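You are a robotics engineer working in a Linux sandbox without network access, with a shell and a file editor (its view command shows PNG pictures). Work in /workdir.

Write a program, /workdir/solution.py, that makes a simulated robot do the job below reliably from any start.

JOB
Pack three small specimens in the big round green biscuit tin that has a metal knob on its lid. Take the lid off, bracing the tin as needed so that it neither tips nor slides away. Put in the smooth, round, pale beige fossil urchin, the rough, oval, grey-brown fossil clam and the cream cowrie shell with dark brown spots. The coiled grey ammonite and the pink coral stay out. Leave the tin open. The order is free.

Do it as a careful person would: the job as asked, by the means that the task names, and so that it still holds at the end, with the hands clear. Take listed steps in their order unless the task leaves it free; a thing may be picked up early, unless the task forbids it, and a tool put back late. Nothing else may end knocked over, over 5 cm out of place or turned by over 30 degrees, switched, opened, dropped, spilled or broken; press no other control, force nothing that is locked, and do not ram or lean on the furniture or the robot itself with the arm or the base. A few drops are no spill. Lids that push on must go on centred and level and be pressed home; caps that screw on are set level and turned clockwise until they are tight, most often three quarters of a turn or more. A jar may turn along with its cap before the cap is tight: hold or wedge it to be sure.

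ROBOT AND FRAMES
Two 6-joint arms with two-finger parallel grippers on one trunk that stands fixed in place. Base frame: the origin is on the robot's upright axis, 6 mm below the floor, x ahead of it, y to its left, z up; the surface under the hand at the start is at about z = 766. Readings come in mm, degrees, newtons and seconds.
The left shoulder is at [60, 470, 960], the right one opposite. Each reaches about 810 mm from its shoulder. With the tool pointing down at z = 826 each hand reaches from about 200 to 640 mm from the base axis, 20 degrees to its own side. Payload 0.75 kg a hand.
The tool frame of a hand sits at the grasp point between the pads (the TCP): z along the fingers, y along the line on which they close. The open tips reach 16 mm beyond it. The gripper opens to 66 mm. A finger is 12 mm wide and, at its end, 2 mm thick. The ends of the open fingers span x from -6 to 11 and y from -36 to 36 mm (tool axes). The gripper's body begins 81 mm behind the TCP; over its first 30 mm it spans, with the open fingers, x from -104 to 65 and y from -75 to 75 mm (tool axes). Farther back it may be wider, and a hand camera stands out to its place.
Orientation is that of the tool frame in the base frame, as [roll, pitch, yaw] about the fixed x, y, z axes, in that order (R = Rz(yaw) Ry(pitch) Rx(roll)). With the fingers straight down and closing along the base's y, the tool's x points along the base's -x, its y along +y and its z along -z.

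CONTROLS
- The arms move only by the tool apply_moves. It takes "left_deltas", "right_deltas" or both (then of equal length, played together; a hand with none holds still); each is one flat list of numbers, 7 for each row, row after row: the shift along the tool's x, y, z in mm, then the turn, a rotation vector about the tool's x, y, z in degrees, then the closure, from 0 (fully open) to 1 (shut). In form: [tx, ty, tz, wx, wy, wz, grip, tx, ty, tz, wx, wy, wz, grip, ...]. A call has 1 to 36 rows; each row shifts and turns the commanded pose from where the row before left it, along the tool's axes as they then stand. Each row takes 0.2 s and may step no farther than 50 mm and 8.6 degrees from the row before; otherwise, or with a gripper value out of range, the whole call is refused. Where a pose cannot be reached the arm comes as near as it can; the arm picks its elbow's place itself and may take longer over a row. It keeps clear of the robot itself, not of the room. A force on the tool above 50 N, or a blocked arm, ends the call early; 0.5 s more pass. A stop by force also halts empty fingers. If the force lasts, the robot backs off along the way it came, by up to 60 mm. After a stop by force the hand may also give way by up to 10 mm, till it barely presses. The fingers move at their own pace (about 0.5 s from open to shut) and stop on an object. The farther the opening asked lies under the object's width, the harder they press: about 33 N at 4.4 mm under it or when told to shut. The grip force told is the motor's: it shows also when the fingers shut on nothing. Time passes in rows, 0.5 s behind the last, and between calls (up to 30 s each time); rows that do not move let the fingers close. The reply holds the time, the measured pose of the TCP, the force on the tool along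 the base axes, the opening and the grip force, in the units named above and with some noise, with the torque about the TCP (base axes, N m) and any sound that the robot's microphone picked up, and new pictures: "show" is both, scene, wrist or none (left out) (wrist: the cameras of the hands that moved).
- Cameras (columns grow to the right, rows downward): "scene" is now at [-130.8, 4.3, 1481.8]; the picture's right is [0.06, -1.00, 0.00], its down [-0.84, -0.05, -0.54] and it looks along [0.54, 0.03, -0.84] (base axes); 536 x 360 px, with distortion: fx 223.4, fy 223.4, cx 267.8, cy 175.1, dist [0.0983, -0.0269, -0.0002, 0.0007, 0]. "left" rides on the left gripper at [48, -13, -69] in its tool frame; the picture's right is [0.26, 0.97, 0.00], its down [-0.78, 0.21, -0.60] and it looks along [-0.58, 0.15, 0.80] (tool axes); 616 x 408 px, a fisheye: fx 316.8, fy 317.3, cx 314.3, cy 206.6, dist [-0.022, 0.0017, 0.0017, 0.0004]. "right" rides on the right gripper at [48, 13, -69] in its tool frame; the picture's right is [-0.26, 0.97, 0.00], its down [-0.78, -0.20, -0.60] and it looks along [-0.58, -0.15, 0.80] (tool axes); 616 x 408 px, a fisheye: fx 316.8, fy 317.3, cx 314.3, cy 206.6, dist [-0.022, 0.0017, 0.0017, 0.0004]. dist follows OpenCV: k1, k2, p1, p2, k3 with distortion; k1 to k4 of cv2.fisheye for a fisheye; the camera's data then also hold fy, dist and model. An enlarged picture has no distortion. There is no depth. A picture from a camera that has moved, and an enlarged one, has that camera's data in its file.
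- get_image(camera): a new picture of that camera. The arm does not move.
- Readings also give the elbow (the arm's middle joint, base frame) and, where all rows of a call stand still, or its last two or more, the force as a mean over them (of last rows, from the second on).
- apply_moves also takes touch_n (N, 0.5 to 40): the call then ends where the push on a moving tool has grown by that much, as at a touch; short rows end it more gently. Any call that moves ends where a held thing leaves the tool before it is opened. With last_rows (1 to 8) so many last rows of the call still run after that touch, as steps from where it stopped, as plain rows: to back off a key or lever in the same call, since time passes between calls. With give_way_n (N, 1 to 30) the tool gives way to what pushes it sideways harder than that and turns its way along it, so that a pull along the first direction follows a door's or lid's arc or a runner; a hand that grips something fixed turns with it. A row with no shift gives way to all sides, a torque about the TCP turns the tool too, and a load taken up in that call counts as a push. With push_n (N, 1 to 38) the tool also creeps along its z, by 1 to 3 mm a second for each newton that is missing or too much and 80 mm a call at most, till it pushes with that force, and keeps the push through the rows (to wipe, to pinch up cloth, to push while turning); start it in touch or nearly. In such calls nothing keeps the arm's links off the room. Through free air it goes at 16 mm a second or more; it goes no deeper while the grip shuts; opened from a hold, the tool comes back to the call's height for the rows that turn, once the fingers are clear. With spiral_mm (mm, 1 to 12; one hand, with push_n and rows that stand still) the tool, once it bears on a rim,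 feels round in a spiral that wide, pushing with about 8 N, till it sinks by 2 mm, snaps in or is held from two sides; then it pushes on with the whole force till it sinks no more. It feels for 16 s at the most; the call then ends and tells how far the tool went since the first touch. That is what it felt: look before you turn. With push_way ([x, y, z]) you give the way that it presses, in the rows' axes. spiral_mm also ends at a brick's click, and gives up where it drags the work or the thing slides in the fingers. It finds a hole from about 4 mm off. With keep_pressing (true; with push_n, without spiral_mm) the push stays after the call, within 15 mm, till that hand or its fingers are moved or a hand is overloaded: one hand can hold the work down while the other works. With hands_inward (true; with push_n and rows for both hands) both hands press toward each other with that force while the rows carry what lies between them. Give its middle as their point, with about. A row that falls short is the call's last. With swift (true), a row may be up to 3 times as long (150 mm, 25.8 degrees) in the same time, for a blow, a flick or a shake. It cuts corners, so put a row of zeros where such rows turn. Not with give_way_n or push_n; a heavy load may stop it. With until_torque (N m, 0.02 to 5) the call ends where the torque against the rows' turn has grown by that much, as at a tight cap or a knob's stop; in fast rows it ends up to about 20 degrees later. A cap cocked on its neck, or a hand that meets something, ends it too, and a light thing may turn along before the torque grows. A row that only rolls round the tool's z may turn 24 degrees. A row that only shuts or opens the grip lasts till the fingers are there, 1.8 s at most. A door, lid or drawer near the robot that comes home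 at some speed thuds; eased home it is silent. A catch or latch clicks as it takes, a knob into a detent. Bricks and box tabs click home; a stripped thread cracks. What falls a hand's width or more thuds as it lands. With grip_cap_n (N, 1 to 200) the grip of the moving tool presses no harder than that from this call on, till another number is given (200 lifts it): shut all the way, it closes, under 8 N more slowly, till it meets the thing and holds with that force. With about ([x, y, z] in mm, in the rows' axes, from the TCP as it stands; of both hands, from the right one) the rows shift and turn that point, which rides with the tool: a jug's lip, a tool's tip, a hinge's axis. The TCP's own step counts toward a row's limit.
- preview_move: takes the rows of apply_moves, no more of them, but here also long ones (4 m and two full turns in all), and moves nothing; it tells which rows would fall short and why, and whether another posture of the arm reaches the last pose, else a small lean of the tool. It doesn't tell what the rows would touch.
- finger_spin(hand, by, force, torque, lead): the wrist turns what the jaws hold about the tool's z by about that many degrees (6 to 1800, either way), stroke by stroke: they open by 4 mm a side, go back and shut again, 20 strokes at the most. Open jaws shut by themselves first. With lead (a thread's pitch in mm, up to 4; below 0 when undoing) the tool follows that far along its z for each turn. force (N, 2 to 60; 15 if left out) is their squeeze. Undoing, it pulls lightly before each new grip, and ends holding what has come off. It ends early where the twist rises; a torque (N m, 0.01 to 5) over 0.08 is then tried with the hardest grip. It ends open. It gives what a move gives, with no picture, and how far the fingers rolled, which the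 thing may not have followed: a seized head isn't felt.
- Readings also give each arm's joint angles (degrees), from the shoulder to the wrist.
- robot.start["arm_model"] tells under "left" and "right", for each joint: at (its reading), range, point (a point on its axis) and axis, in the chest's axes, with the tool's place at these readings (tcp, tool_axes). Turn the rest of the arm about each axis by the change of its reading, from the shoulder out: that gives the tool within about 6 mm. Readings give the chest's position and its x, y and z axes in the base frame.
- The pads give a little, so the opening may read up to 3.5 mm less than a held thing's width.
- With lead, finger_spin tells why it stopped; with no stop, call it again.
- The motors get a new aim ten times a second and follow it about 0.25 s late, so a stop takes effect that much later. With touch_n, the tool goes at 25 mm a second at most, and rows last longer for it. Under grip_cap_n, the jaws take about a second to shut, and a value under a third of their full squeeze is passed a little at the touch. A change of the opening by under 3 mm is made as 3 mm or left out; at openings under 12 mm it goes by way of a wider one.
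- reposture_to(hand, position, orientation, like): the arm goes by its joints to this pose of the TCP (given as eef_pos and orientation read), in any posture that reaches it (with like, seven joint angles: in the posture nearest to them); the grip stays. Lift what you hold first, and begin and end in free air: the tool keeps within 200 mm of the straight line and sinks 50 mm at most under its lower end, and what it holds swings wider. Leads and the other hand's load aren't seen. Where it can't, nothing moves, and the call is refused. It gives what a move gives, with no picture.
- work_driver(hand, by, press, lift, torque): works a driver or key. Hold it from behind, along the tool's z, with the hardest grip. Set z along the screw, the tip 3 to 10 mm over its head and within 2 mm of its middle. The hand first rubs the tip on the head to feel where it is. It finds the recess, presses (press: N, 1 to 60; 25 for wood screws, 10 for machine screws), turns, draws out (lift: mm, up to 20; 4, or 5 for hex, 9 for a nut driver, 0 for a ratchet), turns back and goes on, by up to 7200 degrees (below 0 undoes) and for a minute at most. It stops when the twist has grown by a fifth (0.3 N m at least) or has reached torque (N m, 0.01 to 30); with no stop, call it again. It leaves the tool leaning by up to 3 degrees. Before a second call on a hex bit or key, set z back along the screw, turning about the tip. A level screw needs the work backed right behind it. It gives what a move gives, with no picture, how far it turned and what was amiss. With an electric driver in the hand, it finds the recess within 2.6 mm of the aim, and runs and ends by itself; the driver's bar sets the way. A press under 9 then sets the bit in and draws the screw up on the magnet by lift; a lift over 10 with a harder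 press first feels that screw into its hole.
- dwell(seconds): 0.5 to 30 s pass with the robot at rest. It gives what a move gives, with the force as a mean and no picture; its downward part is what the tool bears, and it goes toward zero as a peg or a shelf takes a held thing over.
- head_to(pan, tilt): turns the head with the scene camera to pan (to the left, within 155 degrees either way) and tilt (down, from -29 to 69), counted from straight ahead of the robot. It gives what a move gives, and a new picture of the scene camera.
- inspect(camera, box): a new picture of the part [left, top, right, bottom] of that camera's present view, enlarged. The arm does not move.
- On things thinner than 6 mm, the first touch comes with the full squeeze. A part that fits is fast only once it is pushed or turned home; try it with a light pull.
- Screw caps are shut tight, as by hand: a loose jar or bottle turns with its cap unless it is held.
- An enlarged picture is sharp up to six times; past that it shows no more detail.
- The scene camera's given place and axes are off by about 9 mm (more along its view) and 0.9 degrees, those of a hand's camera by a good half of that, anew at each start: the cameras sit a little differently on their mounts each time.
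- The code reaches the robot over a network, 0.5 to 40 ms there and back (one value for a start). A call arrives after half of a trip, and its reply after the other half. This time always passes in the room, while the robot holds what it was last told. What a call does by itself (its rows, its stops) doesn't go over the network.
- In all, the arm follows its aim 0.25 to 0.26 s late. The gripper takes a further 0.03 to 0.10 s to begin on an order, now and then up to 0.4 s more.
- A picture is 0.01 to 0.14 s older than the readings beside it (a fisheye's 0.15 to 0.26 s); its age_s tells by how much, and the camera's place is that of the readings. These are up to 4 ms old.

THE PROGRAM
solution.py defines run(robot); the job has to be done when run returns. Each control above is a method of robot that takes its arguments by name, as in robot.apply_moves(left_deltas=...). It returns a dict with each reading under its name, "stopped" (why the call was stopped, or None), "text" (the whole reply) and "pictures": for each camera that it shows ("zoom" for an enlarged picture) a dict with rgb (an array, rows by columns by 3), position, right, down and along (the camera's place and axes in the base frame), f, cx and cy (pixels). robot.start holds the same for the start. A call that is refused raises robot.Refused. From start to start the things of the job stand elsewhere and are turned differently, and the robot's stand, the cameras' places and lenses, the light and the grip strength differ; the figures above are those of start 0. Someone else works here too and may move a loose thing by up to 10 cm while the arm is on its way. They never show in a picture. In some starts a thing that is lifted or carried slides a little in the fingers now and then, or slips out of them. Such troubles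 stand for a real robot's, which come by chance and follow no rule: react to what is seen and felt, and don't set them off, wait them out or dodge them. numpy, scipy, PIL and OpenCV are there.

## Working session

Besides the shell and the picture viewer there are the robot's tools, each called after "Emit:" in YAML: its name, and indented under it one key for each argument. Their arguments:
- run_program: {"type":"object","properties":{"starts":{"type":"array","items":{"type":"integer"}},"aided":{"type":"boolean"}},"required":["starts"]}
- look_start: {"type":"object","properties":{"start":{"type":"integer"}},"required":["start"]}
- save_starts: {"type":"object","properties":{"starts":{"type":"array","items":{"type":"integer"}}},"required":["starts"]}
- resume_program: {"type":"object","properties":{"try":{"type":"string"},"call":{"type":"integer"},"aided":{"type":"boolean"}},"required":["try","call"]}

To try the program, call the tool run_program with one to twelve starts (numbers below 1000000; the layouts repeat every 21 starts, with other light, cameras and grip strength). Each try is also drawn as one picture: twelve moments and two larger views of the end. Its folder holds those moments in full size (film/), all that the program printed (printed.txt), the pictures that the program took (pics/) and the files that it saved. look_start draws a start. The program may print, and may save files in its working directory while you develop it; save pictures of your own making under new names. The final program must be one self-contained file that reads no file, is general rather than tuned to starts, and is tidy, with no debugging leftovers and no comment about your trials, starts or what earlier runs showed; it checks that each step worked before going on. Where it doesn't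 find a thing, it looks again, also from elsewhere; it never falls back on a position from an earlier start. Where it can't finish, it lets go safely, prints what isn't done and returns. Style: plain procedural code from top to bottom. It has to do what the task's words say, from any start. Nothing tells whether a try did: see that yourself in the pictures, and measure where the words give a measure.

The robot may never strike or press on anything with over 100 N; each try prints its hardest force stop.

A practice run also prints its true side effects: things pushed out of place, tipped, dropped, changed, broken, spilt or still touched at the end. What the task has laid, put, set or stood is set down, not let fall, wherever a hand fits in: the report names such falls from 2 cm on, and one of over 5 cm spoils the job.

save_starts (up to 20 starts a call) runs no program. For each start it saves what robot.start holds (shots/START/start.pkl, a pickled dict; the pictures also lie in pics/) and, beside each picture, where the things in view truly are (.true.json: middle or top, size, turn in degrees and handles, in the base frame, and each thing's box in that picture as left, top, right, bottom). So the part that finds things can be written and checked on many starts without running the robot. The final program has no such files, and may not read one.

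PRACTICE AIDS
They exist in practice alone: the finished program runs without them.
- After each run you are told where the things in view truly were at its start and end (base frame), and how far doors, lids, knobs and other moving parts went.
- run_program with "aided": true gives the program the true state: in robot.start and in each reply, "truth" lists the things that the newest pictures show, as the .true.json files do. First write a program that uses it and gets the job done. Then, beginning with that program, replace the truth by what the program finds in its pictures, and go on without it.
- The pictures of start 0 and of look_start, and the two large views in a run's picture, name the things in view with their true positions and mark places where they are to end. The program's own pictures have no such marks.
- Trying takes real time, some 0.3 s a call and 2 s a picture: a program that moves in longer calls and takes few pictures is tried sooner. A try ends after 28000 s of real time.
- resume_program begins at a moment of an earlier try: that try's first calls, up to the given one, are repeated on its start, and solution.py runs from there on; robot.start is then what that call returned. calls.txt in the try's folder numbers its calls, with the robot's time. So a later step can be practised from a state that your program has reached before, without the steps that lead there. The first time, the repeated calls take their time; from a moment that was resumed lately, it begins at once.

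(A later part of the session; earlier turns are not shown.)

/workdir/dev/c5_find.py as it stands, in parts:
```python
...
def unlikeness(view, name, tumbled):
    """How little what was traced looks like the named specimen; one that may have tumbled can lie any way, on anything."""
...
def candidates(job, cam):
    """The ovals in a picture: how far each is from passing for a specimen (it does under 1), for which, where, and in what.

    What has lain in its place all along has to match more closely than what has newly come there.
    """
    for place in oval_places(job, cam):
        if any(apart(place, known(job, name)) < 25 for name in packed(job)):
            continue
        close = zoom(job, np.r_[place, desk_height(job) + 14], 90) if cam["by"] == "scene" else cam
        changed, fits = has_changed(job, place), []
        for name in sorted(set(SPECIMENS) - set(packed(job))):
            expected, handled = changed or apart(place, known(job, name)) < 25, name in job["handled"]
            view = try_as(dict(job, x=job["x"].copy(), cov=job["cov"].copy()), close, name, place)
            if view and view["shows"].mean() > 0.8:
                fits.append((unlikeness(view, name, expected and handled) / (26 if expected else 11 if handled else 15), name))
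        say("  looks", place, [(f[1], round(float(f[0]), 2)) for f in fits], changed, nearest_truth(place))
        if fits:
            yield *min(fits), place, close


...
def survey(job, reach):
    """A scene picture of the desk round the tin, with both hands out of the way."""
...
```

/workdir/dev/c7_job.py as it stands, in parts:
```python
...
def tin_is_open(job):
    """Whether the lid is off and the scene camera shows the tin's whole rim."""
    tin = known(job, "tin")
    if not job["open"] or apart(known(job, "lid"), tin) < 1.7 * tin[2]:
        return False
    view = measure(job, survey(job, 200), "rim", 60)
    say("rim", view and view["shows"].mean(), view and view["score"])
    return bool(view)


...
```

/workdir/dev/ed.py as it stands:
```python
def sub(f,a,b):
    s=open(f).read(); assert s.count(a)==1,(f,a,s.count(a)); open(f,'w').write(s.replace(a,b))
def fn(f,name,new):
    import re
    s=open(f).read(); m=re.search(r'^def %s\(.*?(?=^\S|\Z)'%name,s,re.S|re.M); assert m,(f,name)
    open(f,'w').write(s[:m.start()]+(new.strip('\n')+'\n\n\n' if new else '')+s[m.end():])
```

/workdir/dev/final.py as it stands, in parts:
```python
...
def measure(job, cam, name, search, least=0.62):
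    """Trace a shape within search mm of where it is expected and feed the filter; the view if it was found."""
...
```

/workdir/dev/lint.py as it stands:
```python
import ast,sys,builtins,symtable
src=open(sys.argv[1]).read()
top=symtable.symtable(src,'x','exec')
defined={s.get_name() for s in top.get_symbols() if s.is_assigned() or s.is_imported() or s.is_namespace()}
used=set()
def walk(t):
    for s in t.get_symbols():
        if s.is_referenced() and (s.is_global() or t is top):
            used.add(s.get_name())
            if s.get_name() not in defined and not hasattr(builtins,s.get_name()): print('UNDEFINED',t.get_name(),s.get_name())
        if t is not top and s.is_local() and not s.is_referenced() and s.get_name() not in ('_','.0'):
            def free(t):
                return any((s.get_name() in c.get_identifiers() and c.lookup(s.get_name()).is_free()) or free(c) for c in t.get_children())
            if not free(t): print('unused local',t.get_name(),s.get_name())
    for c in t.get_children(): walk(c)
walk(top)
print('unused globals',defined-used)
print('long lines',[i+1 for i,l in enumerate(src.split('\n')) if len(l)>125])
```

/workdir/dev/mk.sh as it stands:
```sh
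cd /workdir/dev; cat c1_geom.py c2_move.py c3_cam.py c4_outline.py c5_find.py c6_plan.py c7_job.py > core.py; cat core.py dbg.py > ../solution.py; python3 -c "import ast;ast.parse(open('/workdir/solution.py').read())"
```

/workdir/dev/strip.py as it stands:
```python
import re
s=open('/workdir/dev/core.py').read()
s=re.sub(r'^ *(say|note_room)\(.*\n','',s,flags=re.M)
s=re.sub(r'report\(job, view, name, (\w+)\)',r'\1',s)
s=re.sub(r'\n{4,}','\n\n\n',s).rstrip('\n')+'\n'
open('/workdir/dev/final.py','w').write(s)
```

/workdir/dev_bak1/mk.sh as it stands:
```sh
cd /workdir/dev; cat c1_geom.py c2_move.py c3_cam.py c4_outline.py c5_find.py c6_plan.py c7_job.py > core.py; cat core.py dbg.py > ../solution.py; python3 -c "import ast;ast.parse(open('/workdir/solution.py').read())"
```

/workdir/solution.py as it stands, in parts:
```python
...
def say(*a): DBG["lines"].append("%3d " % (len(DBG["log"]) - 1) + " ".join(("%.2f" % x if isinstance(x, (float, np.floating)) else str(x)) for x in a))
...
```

Emit:
run_program:
  starts: [51,52,54,55,56,57,58,59,60,61]
  aided: true

```text
start 51: the program ran to its end; ended at 283 s after 189 calls; force stops 0; side effects: none; picture: runs/022_start51/film.png
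truly, at the start (base frame, mm): round tin middle [576.0, 42.0, 808.0], turned -89.0 degrees; fossil urchin middle [499.0, -117.0, 781.0], turned 180.0 degrees; fossil clam middle [389.0, 72.0, 778.0], turned -42.0 degrees; cowrie shell middle [550.0, 255.0, 779.0], turned 104.0 degrees; door bolt middle [438.0, -441.0, 1038.0], slid to 0.0 (shut 0.0, open 18.0); lid middle [576.0, 42.0, 853.0], turned -89.0 degrees
truly, at the end (base frame, mm): round tin middle [574.0, 43.0, 808.0], turned -89.0 degrees; fossil urchin middle [603.0, 59.0, 785.0], turned -112.0 degrees; fossil clam middle [625.0, 15.0, 782.0], turned -71.0 degrees; cowrie shell middle [573.0, -17.0, 783.0], turned 139.0 degrees; door bolt middle [438.0, -441.0, 1038.0], slid to 0.0 (shut 0.0, open 18.0); lid middle [450.0, 375.0, 782.0], turned -64.0 degrees
truly, parts that move: door bolt slides from 0 (shut) to 18 (open) mm: 0 at the start, 0 to 0 on the way, 0 at the end; right table drawer slides from 0 (shut) to 290 (open) mm: 0 at the start, 0 to 0 on the way, 0 at the end; specimen scale tare button slides from 0 (shut) to 2 (open) mm: -0 at the start, -0 to -0 on the way, -0 at the end; ink pad lid turns from 0 (shut) to 172 (open) degrees: 164.5 at the start, 164.5 to 164.5 on the way, 164.5 at the end
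Done.

start 52: the program ran to its end; ended at 244 s after 155 calls; force stops 0; side effects: none; picture: runs/022_start52/film.png
truly, at the start (base frame, mm): round tin middle [535.0, 55.0, 796.0], turned -85.0 degrees; fossil urchin middle [386.0, -122.0, 769.0], turned 111.0 degrees; fossil clam middle [303.0, 86.0, 765.0], turned -13.0 degrees; cowrie shell middle [450.0, 283.0, 765.0], turned 134.0 degrees; lid middle [535.0, 55.0, 841.0], turned -85.0 degrees; right table drawer middle [478.0, 180.0, 664.0], slid to 0.0 (shut 0.0, open 290.0)
truly, at the end (base frame, mm): round tin middle [533.0, 57.0, 796.0], turned -84.0 degrees; fossil urchin middle [514.0, 51.0, 773.0], turned -8.0 degrees; fossil clam middle [576.0, 58.0, 769.0], turned 15.0 degrees; cowrie shell middle [550.0, 4.0, 769.0], turned 124.0 degrees; door bolt middle [430.0, -436.0, 1026.0], slid to 0.0 (shut 0.0, open 18.0)
truly, parts that move: right table drawer slides from 0 (shut) to 290 (open) mm: 0 at the start, 0 to 0 on the way, 0 at the end; door bolt slides from 0 (shut) to 18 (open) mm: 0 at the start, 0 to 0 on the way, 0 at the end; specimen scale tare button slides from 0 (shut) to 2 (open) mm: -0 at the start, -0 to -0 on the way, -0 at the end; ink pad lid turns from 0 (shut) to 172 (open) degrees: 159.7 at the start, 159.7 to 159.7 on the way, 159.7 at the end
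Done.

start 54: the program ran to its end; ended at 268 s after 176 calls; force stops 0; side effects: none; picture: runs/022_start54/film.png
truly, at the start (base frame, mm): round tin middle [563.0, 23.0, 800.0], turned -85.0 degrees; fossil urchin middle [412.0, -6.0, 774.0], turned -78.0 degrees; fossil clam middle [333.0, -13.0, 770.0], turned -104.0 degrees; cowrie shell middle [413.0, 184.0, 770.0], turned -175.0 degrees; lid middle [563.0, 23.0, 845.0], turned -85.0 degrees; pink coral middle [673.0, -151.0, 785.0], turned -55.0 degrees; specimen dish middle [673.0, -149.0, 773.0], turned -85.0 degrees; right table drawer middle [508.0, 149.0, 668.0], slid to 0.0 (shut 0.0, open 290.0)
truly, at the end (base frame, mm): round tin middle [561.0, 26.0, 800.0], turned -85.0 degrees; fossil urchin middle [560.0, -26.0, 778.0], turned -97.0 degrees; fossil clam middle [589.0, 36.0, 774.0], turned 0.0 degrees; cowrie shell middle [610.0, -17.0, 774.0], turned 100.0 degrees; door bolt middle [455.0, -467.0, 1030.0], slid to 0.0 (shut 0.0, open 18.0); lid middle [431.0, 373.0, 774.0], turned -59.0 degrees
truly, parts that move: right table drawer slides from 0 (shut) to 290 (open) mm: 0 at the start, 0 to 0 on the way, 0 at the end; door bolt slides from 0 (shut) to 18 (open) mm: 0 at the start, 0 to 0 on the way, 0 at the end; specimen scale tare button slides from 0 (shut) to 2 (open) mm: -0 at the start, -0 to -0 on the way, -0 at the end; ink pad lid turns from 0 (shut) to 172 (open) degrees: 156.1 at the start, 156.1 to 156.1 on the way, 156.1 at the end
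The clam slipped out of the fingers.
Done.

start 55: the program ran to its end; ended at 237 s after 164 calls; force stops 0; side effects: none; picture: runs/022_start55/film.png
truly, at the start (base frame, mm): round tin middle [558.0, 48.0, 797.0], turned -86.0 degrees; fossil urchin middle [334.0, 69.0, 771.0], turned -156.0 degrees; fossil clam middle [396.0, 178.0, 767.0], turned -82.0 degrees; cowrie shell middle [483.0, 226.0, 767.0], turned 33.0 degrees; lid middle [558.0, 48.0, 843.0], turned -86.0 degrees; right table drawer middle [502.0, 174.0, 665.0], slid to 0.0 (shut 0.0, open 290.0); ink pad middle [675.0, 292.0, 761.0], turned -77.0 degrees
truly, at the end (base frame, mm): round tin middle [553.0, 49.0, 797.0], turned -86.0 degrees; fossil urchin middle [576.0, 1.0, 775.0], turned -120.0 degrees; fossil clam middle [543.0, 47.0, 771.0], turned 167.0 degrees; cowrie shell middle [590.0, 49.0, 771.0], turned -66.0 degrees; door bolt middle [447.0, -442.0, 1028.0], slid to 0.0 (shut 0.0, open 18.0)
truly, parts that move: right table drawer slides from 0 (shut) to 290 (open) mm: 0 at the start, 0 to 0 on the way, 0 at the end; door bolt slides from 0 (shut) to 18 (open) mm: 0 at the start, 0 to 0 on the way, 0 at the end; specimen scale tare button slides from 0 (shut) to 2 (open) mm: -0 at the start, -0 to -0 on the way, -0 at the end; ink pad lid turns from 0 (shut) to 172 (open) degrees: 163.8 at the start, 163.8 to 163.8 on the way, 163.8 at the end
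Done.

start 56: the program ran to its end; ended at 276 s after 178 calls; force stops 0; side effects: none; picture: runs/022_start56/film.png
truly, at the start (base frame, mm): round tin middle [526.0, 18.0, 800.0], turned -91.0 degrees; fossil urchin middle [298.0, -34.0, 774.0], turned 137.0 degrees; fossil clam middle [314.0, 114.0, 770.0], turned -174.0 degrees; cowrie shell middle [476.0, 187.0, 771.0], turned -156.0 degrees; lid middle [526.0, 18.0, 846.0], turned -91.0 degrees; pink coral middle [619.0, -165.0, 785.0], turned -61.0 degrees; specimen dish middle [618.0, -163.0, 773.0], turned -91.0 degrees
truly, at the end (base frame, mm): round tin middle [524.0, 20.0, 800.0], turned -91.0 degrees; fossil urchin middle [510.0, 9.0, 778.0], turned 21.0 degrees; fossil clam middle [567.0, 34.0, 774.0], turned 151.0 degrees; cowrie shell middle [543.0, -37.0, 775.0], turned 131.0 degrees; door bolt middle [371.0, -459.0, 1031.0], slid to 0.0 (shut 0.0, open 18.0); lid middle [440.0, 371.0, 775.0], turned -61.0 degrees
truly, parts that move: door bolt slides from 0 (shut) to 18 (open) mm: 0 at the start, 0 to 0 on the way, 0 at the end; right table drawer slides from 0 (shut) to 290 (open) mm: 0 at the start, 0 to 0 on the way, 0 at the end; specimen scale tare button slides from 0 (shut) to 2 (open) mm: -0 at the start, -0 to -0 on the way, -0 at the end; ink pad lid turns from 0 (shut) to 172 (open) degrees: 172 at the start, 172 to 172 on the way, 172 at the end
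The urchin slipped out of the fingers.
Done.

start 57: the program ran to its end; ended at 328 s after 207 calls; force stops 0; side effects: none; picture: runs/022_start57/film.png
truly, at the start (base frame, mm): round tin middle [540.0, -55.0, 812.0], turned -97.0 degrees; fossil urchin middle [286.0, -202.0, 785.0], turned -139.0 degrees; fossil clam middle [372.0, -5.0, 782.0], turned -67.0 degrees; cowrie shell middle [529.0, 204.0, 783.0], turned 81.0 degrees; lid middle [540.0, -55.0, 858.0], turned -97.0 degrees; pink coral middle [615.0, -247.0, 797.0], turned -67.0 degrees; specimen dish middle [614.0, -245.0, 785.0], turned -97.0 degrees; right table drawer middle [510.0, 79.0, 680.0], slid to 0.0 (shut 0.0, open 290.0)
truly, at the end (base frame, mm): round tin middle [538.0, -52.0, 812.0], turned -96.0 degrees; fossil urchin middle [570.0, -64.0, 789.0], turned -109.0 degrees; fossil clam middle [571.0, -8.0, 786.0], turned -145.0 degrees; cowrie shell middle [512.0, -74.0, 787.0], turned 35.0 degrees; door bolt middle [339.0, -515.0, 1043.0], slid to 0.0 (shut 0.0, open 18.0)
truly, parts that move: right table drawer slides from 0 (shut) to 290 (open) mm: 0 at the start, 0 to 0 on the way, 0 at the end; door bolt slides from 0 (shut) to 18 (open) mm: 0 at the start, 0 to 0 on the way, 0 at the end; specimen scale tare button slides from 0 (shut) to 2 (open) mm: -0 at the start, -0 to -0 on the way, -0 at the end; ink pad lid turns from 0 (shut) to 172 (open) degrees: 152.6 at the start, 152.6 to 152.6 on the way, 152.6 at the end
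Done.

start 58: the program ran to its end; ended at 238 s after 155 calls; force stops 0; side effects: none; picture: runs/022_start58/film.png
truly, at the start (base frame, mm): round tin middle [547.0, 116.0, 811.0], turned -84.0 degrees; fossil urchin middle [414.0, -86.0, 784.0], turned -11.0 degrees; fossil clam middle [315.0, 91.0, 780.0], turned 74.0 degrees; cowrie shell middle [299.0, 209.0, 781.0], turned 75.0 degrees; door bolt middle [451.0, -376.0, 1041.0], slid to 0.0 (shut 0.0, open 18.0); lid middle [547.0, 116.0, 856.0], turned -84.0 degrees; pink coral middle [662.0, -55.0, 796.0], turned -54.0 degrees; specimen dish middle [661.0, -53.0, 785.0], turned -84.0 degrees
truly, at the end (base frame, mm): round tin middle [543.0, 118.0, 811.0], turned -84.0 degrees; fossil urchin middle [519.0, 113.0, 788.0], turned 68.0 degrees; fossil clam middle [570.0, 140.0, 784.0], turned -114.0 degrees; cowrie shell middle [573.0, 77.0, 785.0], turned 117.0 degrees; door bolt middle [451.0, -376.0, 1041.0], slid to 0.0 (shut 0.0, open 18.0); lid middle [466.0, 342.0, 785.0], turned -66.0 degrees
truly, parts that move: door bolt slides from 0 (shut) to 18 (open) mm: 0 at the start, 0 to 0 on the way, 0 at the end; right table drawer slides from 0 (shut) to 290 (open) mm: 0 at the start, 0 to 0 on the way, 0 at the end; specimen scale tare button slides from 0 (shut) to 2 (open) mm: -0 at the start, -0 to -0 on the way, -0 at the end; ink pad lid turns from 0 (shut) to 172 (open) degrees: 172 at the start, 172 to 172 on the way, 172 at the end
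Done.

start 59: the program ran to its end; ended at 271 s after 173 calls; force stops 0; side effects: none; picture: runs/022_start59/film.png
truly, at the start (base frame, mm): round tin middle [563.0, -697.0, 807.0], turned -133.0 degrees; fossil urchin middle [390.0, -557.0, 780.0], turned -170.0 degrees; fossil clam middle [507.0, -426.0, 776.0], turned 66.0 degrees; cowrie shell middle [602.0, -477.0, 777.0], turned 31.0 degrees; lid middle [563.0, -697.0, 852.0], turned -133.0 degrees
truly, at the end (base frame, mm): round tin middle [561.0, -696.0, 807.0], turned -132.0 degrees; fossil urchin middle [616.0, -724.0, 784.0], turned -167.0 degrees; fossil clam middle [540.0, -705.0, 780.0], turned 18.0 degrees; cowrie shell middle [582.0, -659.0, 781.0], turned 69.0 degrees
truly, parts that move: right table drawer slides from 0 (shut) to 290 (open) mm: 0 at the start, 0 to 0 on the way, 0 at the end; door bolt slides from 0 (shut) to 18 (open) mm: 0 at the start, 0 to 0 on the way, 0 at the end; ink pad lid turns from 0 (shut) to 172 (open) degrees: 167.7 at the start, 167.7 to 167.7 on the way, 167.7 at the end; specimen scale tare button slides from 0 (shut) to 2 (open) mm: -0 at the start, -0 to -0 on the way, -0 at the end
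Done.

start 60: the program ran to its end; ended at 291 s after 204 calls; force stops 0; side effects: none; picture: runs/022_start60/film.png
truly, at the start (base frame, mm): round tin middle [427.0, 785.0, 806.0], turned -41.0 degrees; fossil urchin middle [428.0, 532.0, 780.0], turned -142.0 degrees; fossil clam middle [155.0, 715.0, 777.0], turned 56.0 degrees; cowrie shell middle [228.0, 649.0, 776.0], turned 114.0 degrees; door bolt middle [694.0, 360.0, 1037.0], slid to 0.0 (shut 0.0, open 18.0)
truly, at the end (base frame, mm): round tin middle [424.0, 782.0, 806.0], turned -41.0 degrees; fossil urchin middle [463.0, 817.0, 784.0], turned -120.0 degrees; fossil clam middle [411.0, 759.0, 781.0], turned 76.0 degrees; cowrie shell middle [412.0, 822.0, 780.0], turned 37.0 degrees; door bolt middle [694.0, 360.0, 1037.0], slid to 0.0 (shut 0.0, open 18.0)
truly, parts that move: door bolt slides from 0 (shut) to 18 (open) mm: 0 at the start, 0 to 0 on the way, 0 at the end; right table drawer slides from 0 (shut) to 290 (open) mm: 0 at the start, 0 to 0 on the way, 0 at the end; specimen scale tare button slides from 0 (shut) to 2 (open) mm: -0 at the start, -0 to -0 on the way, -0 at the end; ink pad lid turns from 0 (shut) to 172 (open) degrees: 158.8 at the start, 158.8 to 158.8 on the way, 158.8 at the end
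Done.

start 61: the program ran to its end; ended at 275 s after 177 calls; force stops 0; side effects: none; picture: runs/022_start61/film.png
truly, at the start (base frame, mm): round tin middle [486.0, 44.0, 793.0], turned -89.0 degrees; fossil urchin middle [403.0, -96.0, 766.0], turned 73.0 degrees; fossil clam middle [284.0, 143.0, 763.0], turned -25.0 degrees; cowrie shell middle [432.0, 259.0, 763.0], turned 37.0 degrees; lid middle [486.0, 44.0, 838.0], turned -89.0 degrees; pink coral middle [583.0, -137.0, 777.0], turned -59.0 degrees; specimen dish middle [583.0, -135.0, 766.0], turned -89.0 degrees; ink pad middle [619.0, 280.0, 757.0], turned -80.0 degrees; ink pad lid middle [693.0, 293.0, 769.0], turned to 165.7 degrees (shut 0.0, open 172.0)
truly, at the end (base frame, mm): round tin middle [485.0, 46.0, 793.0], turned -89.0 degrees; fossil urchin middle [515.0, 71.0, 770.0], turned 139.0 degrees; fossil clam middle [514.0, 4.0, 767.0], turned -83.0 degrees; cowrie shell middle [466.0, 54.0, 767.0], turned -18.0 degrees; door bolt middle [343.0, -437.0, 1023.0], slid to 0.0 (shut 0.0, open 18.0)
truly, parts that move: ink pad lid turns from 0 (shut) to 172 (open) degrees: 165.7 at the start, 165.7 to 165.7 on the way, 165.7 at the end; door bolt slides from 0 (shut) to 18 (open) mm: 0 at the start, 0 to 0 on the way, 0 at the end; specimen scale tare button slides from 0 (shut) to 2 (open) mm: -0 at the start, -0 to -0 on the way, -0 at the end
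Done.
```

```bash
cd /workdir; python3 dev/summ.py 022 | cut -c1-220; sed -n 867p dev/final.py
```

```text
022_start51 chk cl6 co11 ur2 ur5 | over 2.09 5.35 -0.67 0.08 | 33:pop | lid  [469.5 387.7 9.8 -1.3 1.8] | rel li:0/0 l:-4/28 sh:-1/27 ur:0/0 ur:0/16 | F 36@108 | nmiss 6 Done.
022_start52 chk co3 cl3 ur4 | over 2.30 -0.20 -4.86 | 31:pop | lid  [410.1 472.2 11.6 -1.5 1.9] | rel li:0/0 sh:1/16 l:3/10 ur:4/1 | F 34@117 | nmiss 4 Done.
022_start54 chk co6 ur6 cl5 cl2 | over 2.65 2.87 1.99 | 32:pop 135:left | lid  [426.9 367. 17.2 0.2 -0.6] | rel li:0/0 sh:-2/28 ur:2/19 l:1/14 | F 41@33 | nmiss 6 The clam slipped out of the fingers.
Done.
022_start55 chk ur7 co7 cl5 | over 1.44 2.47 -2.54 | 41:pop | lid  [499.1 404.3 16.9 0.6 -0.4] | rel li:0/0 ur:1/15 sh:2/14 l:2/7 | F 40@93 | nmiss 5 Done.
022_start56 chk ur5 co3 cl2 ur2 | over -3.28 1.27 4.60 | 31:pop 66:left | lid  [434.2 368.6 17.3 -0.3 -0.6] | rel li:0/0 sh:4/2 l:0/15 ur:-2/25 | F 31@135 | nmiss 5 The urchin slipped out of the fingers.
Done.
022_start57 chk ur3 cl7 ur2 co12 co2 | over -0.77 -2.48 -0.49 2.14 | 33:pop | lid  [454.9 346.9 18.3 0.5 -0.3] | rel li:0/0 l:2/13 ur:3/11 sh:0/1 sh:2/9 | F 35@203 | nmiss 5 Done.
022_start58 chk co4 cl1 ur4 | over -1.32 -2.20 -7.65 | 31:pop | lid  [464.3 333.8 16.8 -1.8 3.7] | rel li:0/0 sh:3/10 l:4/4 ur:5/0 | F 37@116 | nmiss 5 Done.
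022_start59 chk ur14 co5 cl3 cl3 | over -3.70 -2.70 -3.64 | 32:pop | lid  [ 334. -730.9 16.8 -0.2 -0.2] | rel li:0/0 ur:3/4 sh:4/1 l:3/6 | F 35@22 | nmiss 4 Done.
022_start60 chk ur8 cl6 co3 cl3 | over -8.26 -3.77 -0.95 | 46:pop | lid  [186.9 902.2 14.6 0.1 -0.2] | rel li:0/0 ur:4/0 sh:4/1 l:4/1 | F 26@104 | nmiss 5 Done.
022_start61 chk co3 cl5 ur3 co3 | over 1.43 0.93 -2.47 | 30:pop | lid  [405.9 460.2 17.9 0.4 -0.2] | rel li:0/0 l:3/10 ur:3/6 sh:4/0 | F 39@133 | nmiss 5 Done.
                fits.append((unlikeness(view, name, expected and handled) / (26 if expected else 11 if handled else 15), name))
```

View /workdir/runs/022_start60/film.png

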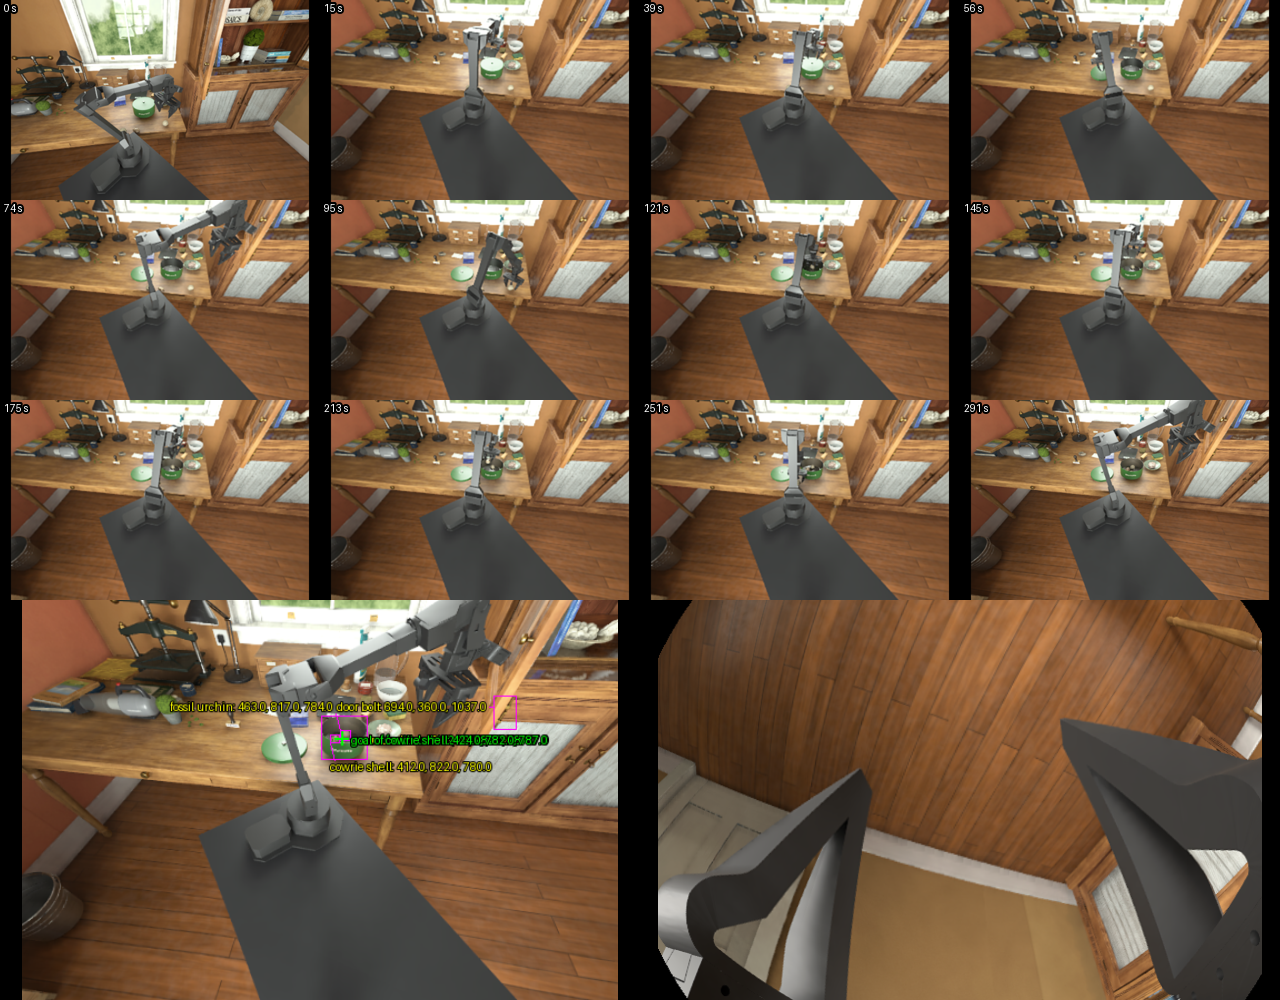

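```bash
cd /workdir/dev; python3 - <<'E'
from ed import *
sub('c5_find.py','''                fits.append((unlikeness(view, name, expected and handled) / (26 if expected else 11 if handled else 15), name))
''','''                limit = 26 if expected else 11 if handled else 15
                fits.append((unlikeness(view, name, expected and handled) / limit, name))
''')
sub('c5_find.py','''    """The ovals in a picture: how far each is from passing for a specimen (it does under 1), for which, where, and in what.
''','''    """For each oval in a picture: its mismatch (under 1 passes) with the likeliest specimen, name, place and picture.
''')
sub('c7_job.py','''    view = measure(job, survey(job, 200), "rim", 60)
    say("rim", view and view["shows"].mean(), view and view["score"])
    return bool(view)
''','''    return bool(measure(job, survey(job, 200), "rim", 60))
''')
E
bash mk.sh; python3 strip.py; python3 lint.py final.py | grep -v 'unused local'; cp final.py ../solution.py; rm -rf ../dev_bak2; mkdir ../dev_bak2; cp *.py *.sh ../dev_bak2; grep -nE 'say\(|report\(|truth|open\(|pickle|start [0-9]|trial|debug' ../solution.py
```

```text
unused globals {'run'}
long lines []
1353:def tin_is_open(job):
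1518:    if not tin_is_open(job) and undone:
```

Emit:
run_program:
  starts: [105,106,107,108,109,110,111,112,113,114,115]

```text
start 105: the program ran to its end; ended at 352 s after 232 calls; force stops 0; side effects: none; picture: runs/023_start105/film.png
truly, at the start (base frame, mm): round tin middle [519.0, 79.0, 808.0], turned -86.0 degrees; fossil urchin middle [316.0, 35.0, 781.0], turned 70.0 degrees; fossil clam middle [305.0, 154.0, 777.0], turned 62.0 degrees; cowrie shell middle [287.0, 233.0, 779.0], turned 28.0 degrees; lid middle [519.0, 79.0, 854.0], turned -86.0 degrees; door bolt middle [404.0, -409.0, 1039.0], slid to 0.0 (shut 0.0, open 18.0)
truly, at the end (base frame, mm): round tin middle [519.0, 79.0, 808.0], turned -86.0 degrees; fossil urchin middle [565.0, 44.0, 785.0], turned 86.0 degrees; fossil clam middle [507.0, 112.0, 781.0], turned -84.0 degrees; cowrie shell middle [509.0, 55.0, 783.0], turned -42.0 degrees; door bolt middle [404.0, -409.0, 1039.0], slid to 0.0 (shut 0.0, open 18.0); lid middle [448.0, 339.0, 783.0], turned -64.0 degrees
truly, parts that move: door bolt slides from 0 (shut) to 18 (open) mm: 0 at the start, 0 to 0 on the way, 0 at the end; right table drawer slides from 0 (shut) to 290 (open) mm: 0 at the start, 0 to 0 on the way, 0 at the end; specimen scale tare button slides from 0 (shut) to 2 (open) mm: -0 at the start, -0 to -0 on the way, -0 at the end; ink pad lid turns from 0 (shut) to 172 (open) degrees: 153.8 at the start, 153.8 to 153.8 on the way, 153.8 at the end
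The clam slipped out of the fingers.
The clam slipped out of the fingers.
The clam slipped out of the fingers.
Done.

start 106: the program ran to its end; ended at 281 s after 184 calls; force stops 0; side effects: none; picture: runs/023_start106/film.png
truly, at the start (base frame, mm): round tin middle [549.0, 31.0, 800.0], turned -88.0 degrees; fossil urchin middle [517.0, -115.0, 772.0], turned 55.0 degrees; fossil clam middle [371.0, 62.0, 768.0], turned 101.0 degrees; cowrie shell middle [474.0, 228.0, 770.0], turned 68.0 degrees; lid middle [549.0, 31.0, 845.0], turned -88.0 degrees; door bolt middle [418.0, -453.0, 1030.0], slid to 0.0 (shut 0.0, open 18.0); pink coral middle [651.0, -147.0, 785.0], turned -58.0 degrees; right table drawer middle [499.0, 160.0, 668.0], slid to 0.0 (shut 0.0, open 290.0); specimen dish middle [650.0, -145.0, 773.0], turned -88.0 degrees
truly, at the end (base frame, mm): round tin middle [547.0, 34.0, 800.0], turned -88.0 degrees; fossil urchin middle [582.0, 44.0, 776.0], turned 60.0 degrees; fossil clam middle [601.0, 3.0, 772.0], turned -178.0 degrees; cowrie shell middle [544.0, -18.0, 774.0], turned 118.0 degrees; door bolt middle [418.0, -453.0, 1030.0], slid to 0.0 (shut 0.0, open 18.0)
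truly, parts that move: door bolt slides from 0 (shut) to 18 (open) mm: 0 at the start, 0 to 0 on the way, 0 at the end; right table drawer slides from 0 (shut) to 290 (open) mm: 0 at the start, 0 to 0 on the way, 0 at the end; specimen scale tare button slides from 0 (shut) to 2 (open) mm: -0 at the start, -0 to -0 on the way, -0 at the end; ink pad lid turns from 0 (shut) to 172 (open) degrees: 164.9 at the start, 164.9 to 164.9 on the way, 164.9 at the end
Done.

start 107: the program ran to its end; ended at 359 s after 290 calls; force stops 0; side effects: none; picture: runs/023_start107/film.png
truly, at the start (base frame, mm): round tin middle [525.0, 87.0, 800.0], turned -84.0 degrees; fossil urchin middle [291.0, 45.0, 774.0], turned 161.0 degrees; fossil clam middle [375.0, 132.0, 770.0], turned 70.0 degrees; cowrie shell middle [381.0, 290.0, 770.0], turned 3.0 degrees; lid middle [525.0, 87.0, 846.0], turned -84.0 degrees; pink coral middle [638.0, -85.0, 785.0], turned -54.0 degrees; specimen dish middle [637.0, -83.0, 774.0], turned -84.0 degrees
truly, at the end (base frame, mm): round tin middle [524.0, 87.0, 800.0], turned -85.0 degrees; fossil urchin middle [570.0, 49.0, 778.0], turned 132.0 degrees; fossil clam middle [375.0, 132.0, 770.0], turned 70.0 degrees; cowrie shell middle [519.0, 56.0, 774.0], turned -44.0 degrees; door bolt middle [425.0, -405.0, 1030.0], slid to 0.0 (shut 0.0, open 18.0); lid middle [420.0, 481.0, 774.0], turned -44.0 degrees
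truly, parts that move: door bolt slides from 0 (shut) to 18 (open) mm: 0 at the start, 0 to 0 on the way, 0 at the end; right table drawer slides from 0 (shut) to 290 (open) mm: 0 at the start, 0 to 0 on the way, 0 at the end; ink pad lid turns from 0 (shut) to 172 (open) degrees: 155.6 at the start, 155.6 to 155.6 on the way, 155.6 at the end; specimen scale tare button slides from 0 (shut) to 2 (open) mm: -0 at the start, -0 to -0 on the way, -0 at the end; shells drawer slides from 0 (shut) to 158 (open) mm: 28.5 at the start, 28.5 to 28.5 on the way, 28.5 at the end; keys drawer slides from 0 (shut) to 158 (open) mm: 0 at the start, 0 to 0 on the way, 0 at the end
Not done: the clam is not in the tin.

start 108: the program ran to its end; ended at 223 s after 152 calls; force stops 0; side effects: none; picture: runs/023_start108/film.png
truly, at the start (base frame, mm): round tin middle [543.0, 84.0, 812.0], turned -86.0 degrees; fossil urchin middle [373.0, -69.0, 786.0], turned 169.0 degrees; fossil clam middle [317.0, 67.0, 782.0], turned 133.0 degrees; cowrie shell middle [392.0, 189.0, 783.0], turned -11.0 degrees; lid middle [543.0, 84.0, 858.0], turned -86.0 degrees; right table drawer middle [489.0, 211.0, 680.0], slid to 0.0 (shut 0.0, open 290.0); pink coral middle [650.0, -92.0, 796.0], turned -56.0 degrees; ink pad middle [663.0, 327.0, 776.0], turned -77.0 degrees; specimen dish middle [649.0, -90.0, 785.0], turned -86.0 degrees
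truly, at the end (base frame, mm): round tin middle [540.0, 87.0, 812.0], turned -87.0 degrees; fossil urchin middle [557.0, 107.0, 790.0], turned 160.0 degrees; fossil clam middle [516.0, 68.0, 786.0], turned -155.0 degrees; cowrie shell middle [577.0, 45.0, 787.0], turned -42.0 degrees; door bolt middle [426.0, -404.0, 1042.0], slid to 0.0 (shut 0.0, open 18.0); lid middle [467.0, 362.0, 786.0], turned -64.0 degrees
truly, parts that move: right table drawer slides from 0 (shut) to 290 (open) mm: 0 at the start, 0 to 0 on the way, 0 at the end; door bolt slides from 0 (shut) to 18 (open) mm: 0 at the start, 0 to 0 on the way, 0 at the end; specimen scale tare button slides from 0 (shut) to 2 (open) mm: -0 at the start, -0 to -0 on the way, -0 at the end; ink pad lid turns from 0 (shut) to 172 (open) degrees: 172 at the start, 172 to 172 on the way, 172 at the end
Done.

start 109: the program ran to its end; ended at 255 s after 172 calls; force stops 0; side effects: none; picture: runs/023_start109/film.png
truly, at the start (base frame, mm): round tin middle [490.0, 59.0, 811.0], turned -87.0 degrees; fossil urchin middle [334.0, -109.0, 784.0], turned 14.0 degrees; fossil clam middle [292.0, 54.0, 780.0], turned 22.0 degrees; cowrie shell middle [424.0, 237.0, 781.0], turned -127.0 degrees; lid middle [490.0, 59.0, 856.0], turned -87.0 degrees; pink coral middle [596.0, -117.0, 796.0], turned -57.0 degrees; specimen dish middle [595.0, -115.0, 784.0], turned -87.0 degrees; right table drawer middle [436.0, 186.0, 679.0], slid to 0.0 (shut 0.0, open 290.0)
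truly, at the end (base frame, mm): round tin middle [489.0, 59.0, 811.0], turned -87.0 degrees; fossil urchin middle [511.0, 86.0, 788.0], turned -3.0 degrees; fossil clam middle [520.0, 27.0, 784.0], turned -36.0 degrees; cowrie shell middle [463.0, 59.0, 785.0], turned -63.0 degrees; door bolt middle [370.0, -429.0, 1041.0], slid to 0.0 (shut 0.0, open 18.0)
truly, parts that move: right table drawer slides from 0 (shut) to 290 (open) mm: 0 at the start, 0 to 0 on the way, 0 at the end; door bolt slides from 0 (shut) to 18 (open) mm: 0 at the start, 0 to 0 on the way, 0 at the end; specimen scale tare button slides from 0 (shut) to 2 (open) mm: -0 at the start, -0 to -0 on the way, -0 at the end; ink pad lid turns from 0 (shut) to 172 (open) degrees: 152.1 at the start, 152.1 to 152.1 on the way, 152.1 at the end
Done.

start 110: the program ran to its end; ended at 227 s after 151 calls; force stops 0; side effects: none; picture: runs/023_start110/film.png
truly, at the start (base frame, mm): round tin middle [535.0, 99.0, 798.0], turned -84.0 degrees; fossil urchin middle [364.0, -48.0, 771.0], turned 42.0 degrees; fossil clam middle [329.0, 132.0, 767.0], turned -12.0 degrees; cowrie shell middle [475.0, 269.0, 770.0], turned -58.0 degrees; lid middle [535.0, 99.0, 844.0], turned -84.0 degrees; pink coral middle [648.0, -73.0, 784.0], turned -54.0 degrees; specimen dish middle [648.0, -71.0, 772.0], turned -84.0 degrees; right table drawer middle [477.0, 224.0, 666.0], slid to 0.0 (shut 0.0, open 290.0)
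truly, at the end (base frame, mm): round tin middle [535.0, 102.0, 798.0], turned -84.0 degrees; fossil urchin middle [521.0, 75.0, 775.0], turned 103.0 degrees; fossil clam middle [528.0, 132.0, 771.0], turned -73.0 degrees; cowrie shell middle [584.0, 77.0, 774.0], turned -42.0 degrees; door bolt middle [436.0, -393.0, 1029.0], slid to 0.0 (shut 0.0, open 18.0)
truly, parts that move: right table drawer slides from 0 (shut) to 290 (open) mm: 0 at the start, 0 to 0 on the way, 0 at the end; door bolt slides from 0 (shut) to 18 (open) mm: 0 at the start, 0 to 0 on the way, 0 at the end; specimen scale tare button slides from 0 (shut) to 2 (open) mm: -0 at the start, -0 to -0 on the way, -0 at the end; ink pad lid turns from 0 (shut) to 172 (open) degrees: 161 at the start, 161 to 161 on the way, 161 at the end
Done.

start 111: the program ran to its end; ended at 263 s after 176 calls; force stops 0; side effects: none; picture: runs/023_start111/film.png
truly, at the start (base frame, mm): round tin middle [547.0, 62.0, 809.0], turned -88.0 degrees; fossil urchin middle [345.0, 25.0, 782.0], turned 66.0 degrees; fossil clam middle [328.0, 155.0, 778.0], turned 61.0 degrees; cowrie shell middle [453.0, 255.0, 779.0], turned 129.0 degrees; lid middle [547.0, 62.0, 854.0], turned -88.0 degrees; door bolt middle [413.0, -422.0, 1039.0], slid to 0.0 (shut 0.0, open 18.0); pink coral middle [647.0, -118.0, 793.0], turned -58.0 degrees; specimen dish middle [647.0, -115.0, 782.0], turned -88.0 degrees
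truly, at the end (base frame, mm): round tin middle [546.0, 62.0, 809.0], turned -88.0 degrees; fossil urchin middle [577.0, 65.0, 786.0], turned 61.0 degrees; fossil clam middle [508.0, 56.0, 782.0], turned -12.0 degrees; cowrie shell middle [563.0, 13.0, 783.0], turned 128.0 degrees; door bolt middle [413.0, -422.0, 1039.0], slid to 0.0 (shut 0.0, open 18.0); lid middle [502.0, 438.0, 783.0], turned -53.0 degrees
truly, parts that move: door bolt slides from 0 (shut) to 18 (open) mm: 0 at the start, 0 to 0 on the way, 0 at the end; right table drawer slides from 0 (shut) to 290 (open) mm: 0 at the start, 0 to 0 on the way, 0 at the end; specimen scale tare button slides from 0 (shut) to 2 (open) mm: -0 at the start, -0 to -0 on the way, -0 at the end; ink pad lid turns from 0 (shut) to 172 (open) degrees: 165.2 at the start, 165.2 to 165.2 on the way, 165.2 at the end
The clam slipped out of the fingers.
Done.

start 112: the program ran to its end; ended at 222 s after 156 calls; force stops 0; side effects: none; picture: runs/023_start112/film.png
truly, at the start (base frame, mm): round tin middle [570.0, 17.0, 802.0], turned -86.0 degrees; fossil urchin middle [427.0, -27.0, 775.0], turned 166.0 degrees; fossil clam middle [347.0, -14.0, 771.0], turned 98.0 degrees; cowrie shell middle [442.0, 164.0, 773.0], turned -83.0 degrees; lid middle [570.0, 17.0, 848.0], turned -86.0 degrees; right table drawer middle [515.0, 143.0, 670.0], slid to 0.0 (shut 0.0, open 290.0)
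truly, at the end (base frame, mm): round tin middle [567.0, 18.0, 802.0], turned -86.0 degrees; fossil urchin middle [626.0, -17.0, 779.0], turned 93.0 degrees; fossil clam middle [565.0, -29.0, 775.0], turned 136.0 degrees; cowrie shell middle [619.0, 28.0, 777.0], turned -40.0 degrees; door bolt middle [457.0, -472.0, 1033.0], slid to 0.0 (shut 0.0, open 18.0); lid middle [434.0, 361.0, 777.0], turned -61.0 degrees
truly, parts that move: right table drawer slides from 0 (shut) to 290 (open) mm: 0 at the start, 0 to 0 on the way, 0 at the end; door bolt slides from 0 (shut) to 18 (open) mm: 0 at the start, 0 to 0 on the way, 0 at the end; specimen scale tare button slides from 0 (shut) to 2 (open) mm: -0 at the start, -0 to -0 on the way, -0 at the end; ink pad lid turns from 0 (shut) to 172 (open) degrees: 159.1 at the start, 159.1 to 159.1 on the way, 159.1 at the end
Done.

start 113: the program ran to its end; ended at 364 s after 240 calls; force stops 0; side effects: none; picture: runs/023_start113/film.png
truly, at the start (base frame, mm): round tin middle [532.0, -32.0, 808.0], turned -95.0 degrees; fossil urchin middle [484.0, -172.0, 781.0], turned 24.0 degrees; fossil clam middle [482.0, 121.0, 777.0], turned 94.0 degrees; cowrie shell middle [418.0, 215.0, 778.0], turned -179.0 degrees; lid middle [532.0, -32.0, 853.0], turned -95.0 degrees; pink coral middle [611.0, -222.0, 793.0], turned -65.0 degrees; specimen dish middle [611.0, -220.0, 781.0], turned -95.0 degrees; right table drawer middle [498.0, 102.0, 676.0], slid to 0.0 (shut 0.0, open 290.0); ink pad middle [688.0, 190.0, 772.0], turned -86.0 degrees
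truly, at the end (base frame, mm): round tin middle [535.0, -27.0, 808.0], turned -95.0 degrees; fossil urchin middle [596.0, -14.0, 785.0], turned 9.0 degrees; fossil clam middle [521.0, 13.0, 781.0], turned 55.0 degrees; cowrie shell middle [534.0, -49.0, 782.0], turned 69.0 degrees; door bolt middle [342.0, -496.0, 1038.0], slid to 0.0 (shut 0.0, open 18.0); lid middle [492.0, 397.0, 782.0], turned -58.0 degrees
truly, parts that move: right table drawer slides from 0 (shut) to 290 (open) mm: 0 at the start, 0 to 0 on the way, 0 at the end; door bolt slides from 0 (shut) to 18 (open) mm: 0 at the start, 0 to 0 on the way, 0 at the end; specimen scale tare button slides from 0 (shut) to 2 (open) mm: -0 at the start, -0 to -0 on the way, -0 at the end; ink pad lid turns from 0 (shut) to 172 (open) degrees: 158.5 at the start, 158.5 to 158.5 on the way, 158.5 at the end; left table drawer slides from 0 (shut) to 290 (open) mm: 0 at the start, 0 to 0 on the way, 0 at the end
Done.

start 114: the program ran to its end; ended at 456 s after 298 calls; force stops 0; side effects: fossil clam was dropped, not set down; fossil clam was let fall 10 cm into its place; picture: runs/023_start114/film.png
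truly, at the start (base frame, mm): round tin middle [576.0, 42.0, 808.0], turned -89.0 degrees; fossil urchin middle [499.0, -117.0, 781.0], turned 180.0 degrees; fossil clam middle [389.0, 72.0, 778.0], turned -42.0 degrees; cowrie shell middle [550.0, 255.0, 779.0], turned 104.0 degrees; lid middle [576.0, 42.0, 853.0], turned -89.0 degrees
truly, at the end (base frame, mm): round tin middle [575.0, 44.0, 808.0], turned -89.0 degrees; fossil urchin middle [612.0, 49.0, 785.0], turned 175.0 degrees; fossil clam middle [615.0, -1.0, 781.0], turned -119.0 degrees; cowrie shell middle [632.0, 91.0, 783.0], turned 122.0 degrees; door bolt middle [438.0, -441.0, 1038.0], slid to 0.0 (shut 0.0, open 18.0)
truly, parts that move: door bolt slides from 0 (shut) to 18 (open) mm: 0 at the start, 0 to 0 on the way, 0 at the end; right table drawer slides from 0 (shut) to 290 (open) mm: 0 at the start, 0 to 0 on the way, 0 at the end; specimen scale tare button slides from 0 (shut) to 2 (open) mm: -0 at the start, -0 to -0 on the way, -0 at the end; ink pad lid turns from 0 (shut) to 172 (open) degrees: 164.5 at the start, 164.5 to 164.5 on the way, 164.5 at the end; left table drawer slides from 0 (shut) to 290 (open) mm: 0 at the start, 0 to 0 on the way, 0 at the end
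The clam slipped out of the fingers.
The clam slipped out of the fingers.
The urchin slipped out of the fingers.
The urchin slipped out of the fingers.
Not done: the clam is not in the tin.

start 115: the program ran to its end; ended at 222 s after 154 calls; force stops 0; side effects: none; picture: runs/023_start115/film.png
truly, at the start (base frame, mm): round tin middle [535.0, 55.0, 796.0], turned -85.0 degrees; fossil urchin middle [386.0, -122.0, 769.0], turned 111.0 degrees; fossil clam middle [303.0, 86.0, 765.0], turned -13.0 degrees; cowrie shell middle [450.0, 283.0, 765.0], turned 134.0 degrees; lid middle [535.0, 55.0, 841.0], turned -85.0 degrees; door bolt middle [435.0, -409.0, 1026.0], slid to 0.0 (shut 0.0, open 18.0); pink coral middle [646.0, -118.0, 780.0], turned -55.0 degrees; specimen dish middle [645.0, -116.0, 769.0], turned -85.0 degrees; right table drawer middle [478.0, 180.0, 664.0], slid to 0.0 (shut 0.0, open 290.0); ink pad middle [648.0, 301.0, 760.0], turned -76.0 degrees
truly, at the end (base frame, mm): round tin middle [532.0, 56.0, 796.0], turned -85.0 degrees; fossil urchin middle [520.0, 34.0, 773.0], turned 120.0 degrees; fossil clam middle [575.0, 68.0, 769.0], turned -17.0 degrees; cowrie shell middle [569.0, 9.0, 769.0], turned 161.0 degrees; door bolt middle [435.0, -409.0, 1026.0], slid to 0.0 (shut 0.0, open 18.0)
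truly, parts that move: door bolt slides from 0 (shut) to 18 (open) mm: 0 at the start, 0 to 0 on the way, 0 at the end; right table drawer slides from 0 (shut) to 290 (open) mm: 0 at the start, 0 to 0 on the way, 0 at the end; specimen scale tare button slides from 0 (shut) to 2 (open) mm: -0 at the start, -0 to -0 on the way, -0 at the end; ink pad lid turns from 0 (shut) to 172 (open) degrees: 159.7 at the start, 159.7 to 159.7 on the way, 159.7 at the end; left table drawer slides from 0 (shut) to 290 (open) mm: 0 at the start, 0 to 0 on the way, 0 at the end
Done.
```

```bash
cd /workdir; bash dev/mk.sh; ls runs/023_start114 | head; head -c 600 runs/023_start114/calls.txt; grep -n -i -E 'left the|stop' runs/023_start114/calls.txt runs/023_start105/calls.txt | cut -c1-200
```

```text
calls.txt
film
film.png
pics
printed.txt
solution.py
1 0.0 s get_image
2 2.8 s apply_moves
3 2.8 s get_image
4 3.3 s get_image
5 6.2 s apply_moves
6 6.2 s get_image
7 7.7 s head_to
8 7.7 s inspect
9 9.1 s head_to
10 9.1 s inspect
11 9.2 s inspect
12 9.2 s inspect
13 10.0 s inspect
14 10.3 s inspect
15 10.7 s inspect
16 11.1 s inspect
17 11.1 s inspect
18 13.9 s apply_moves
19 13.9 s get_image
20 16.2 s apply_moves
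21 16.3 s get_image
22 18.2 s apply_moves
23 18.2 s get_image
24 19.9 s apply_moves
25 19.9 s get_image
26 22.1 s apply_moves
27 22.1 s get_image
28 23.8 s apply_moves
29 23.8 s inspect
30 25.8 s apply_moves
31 27.7 s apply_moves
32 29
```

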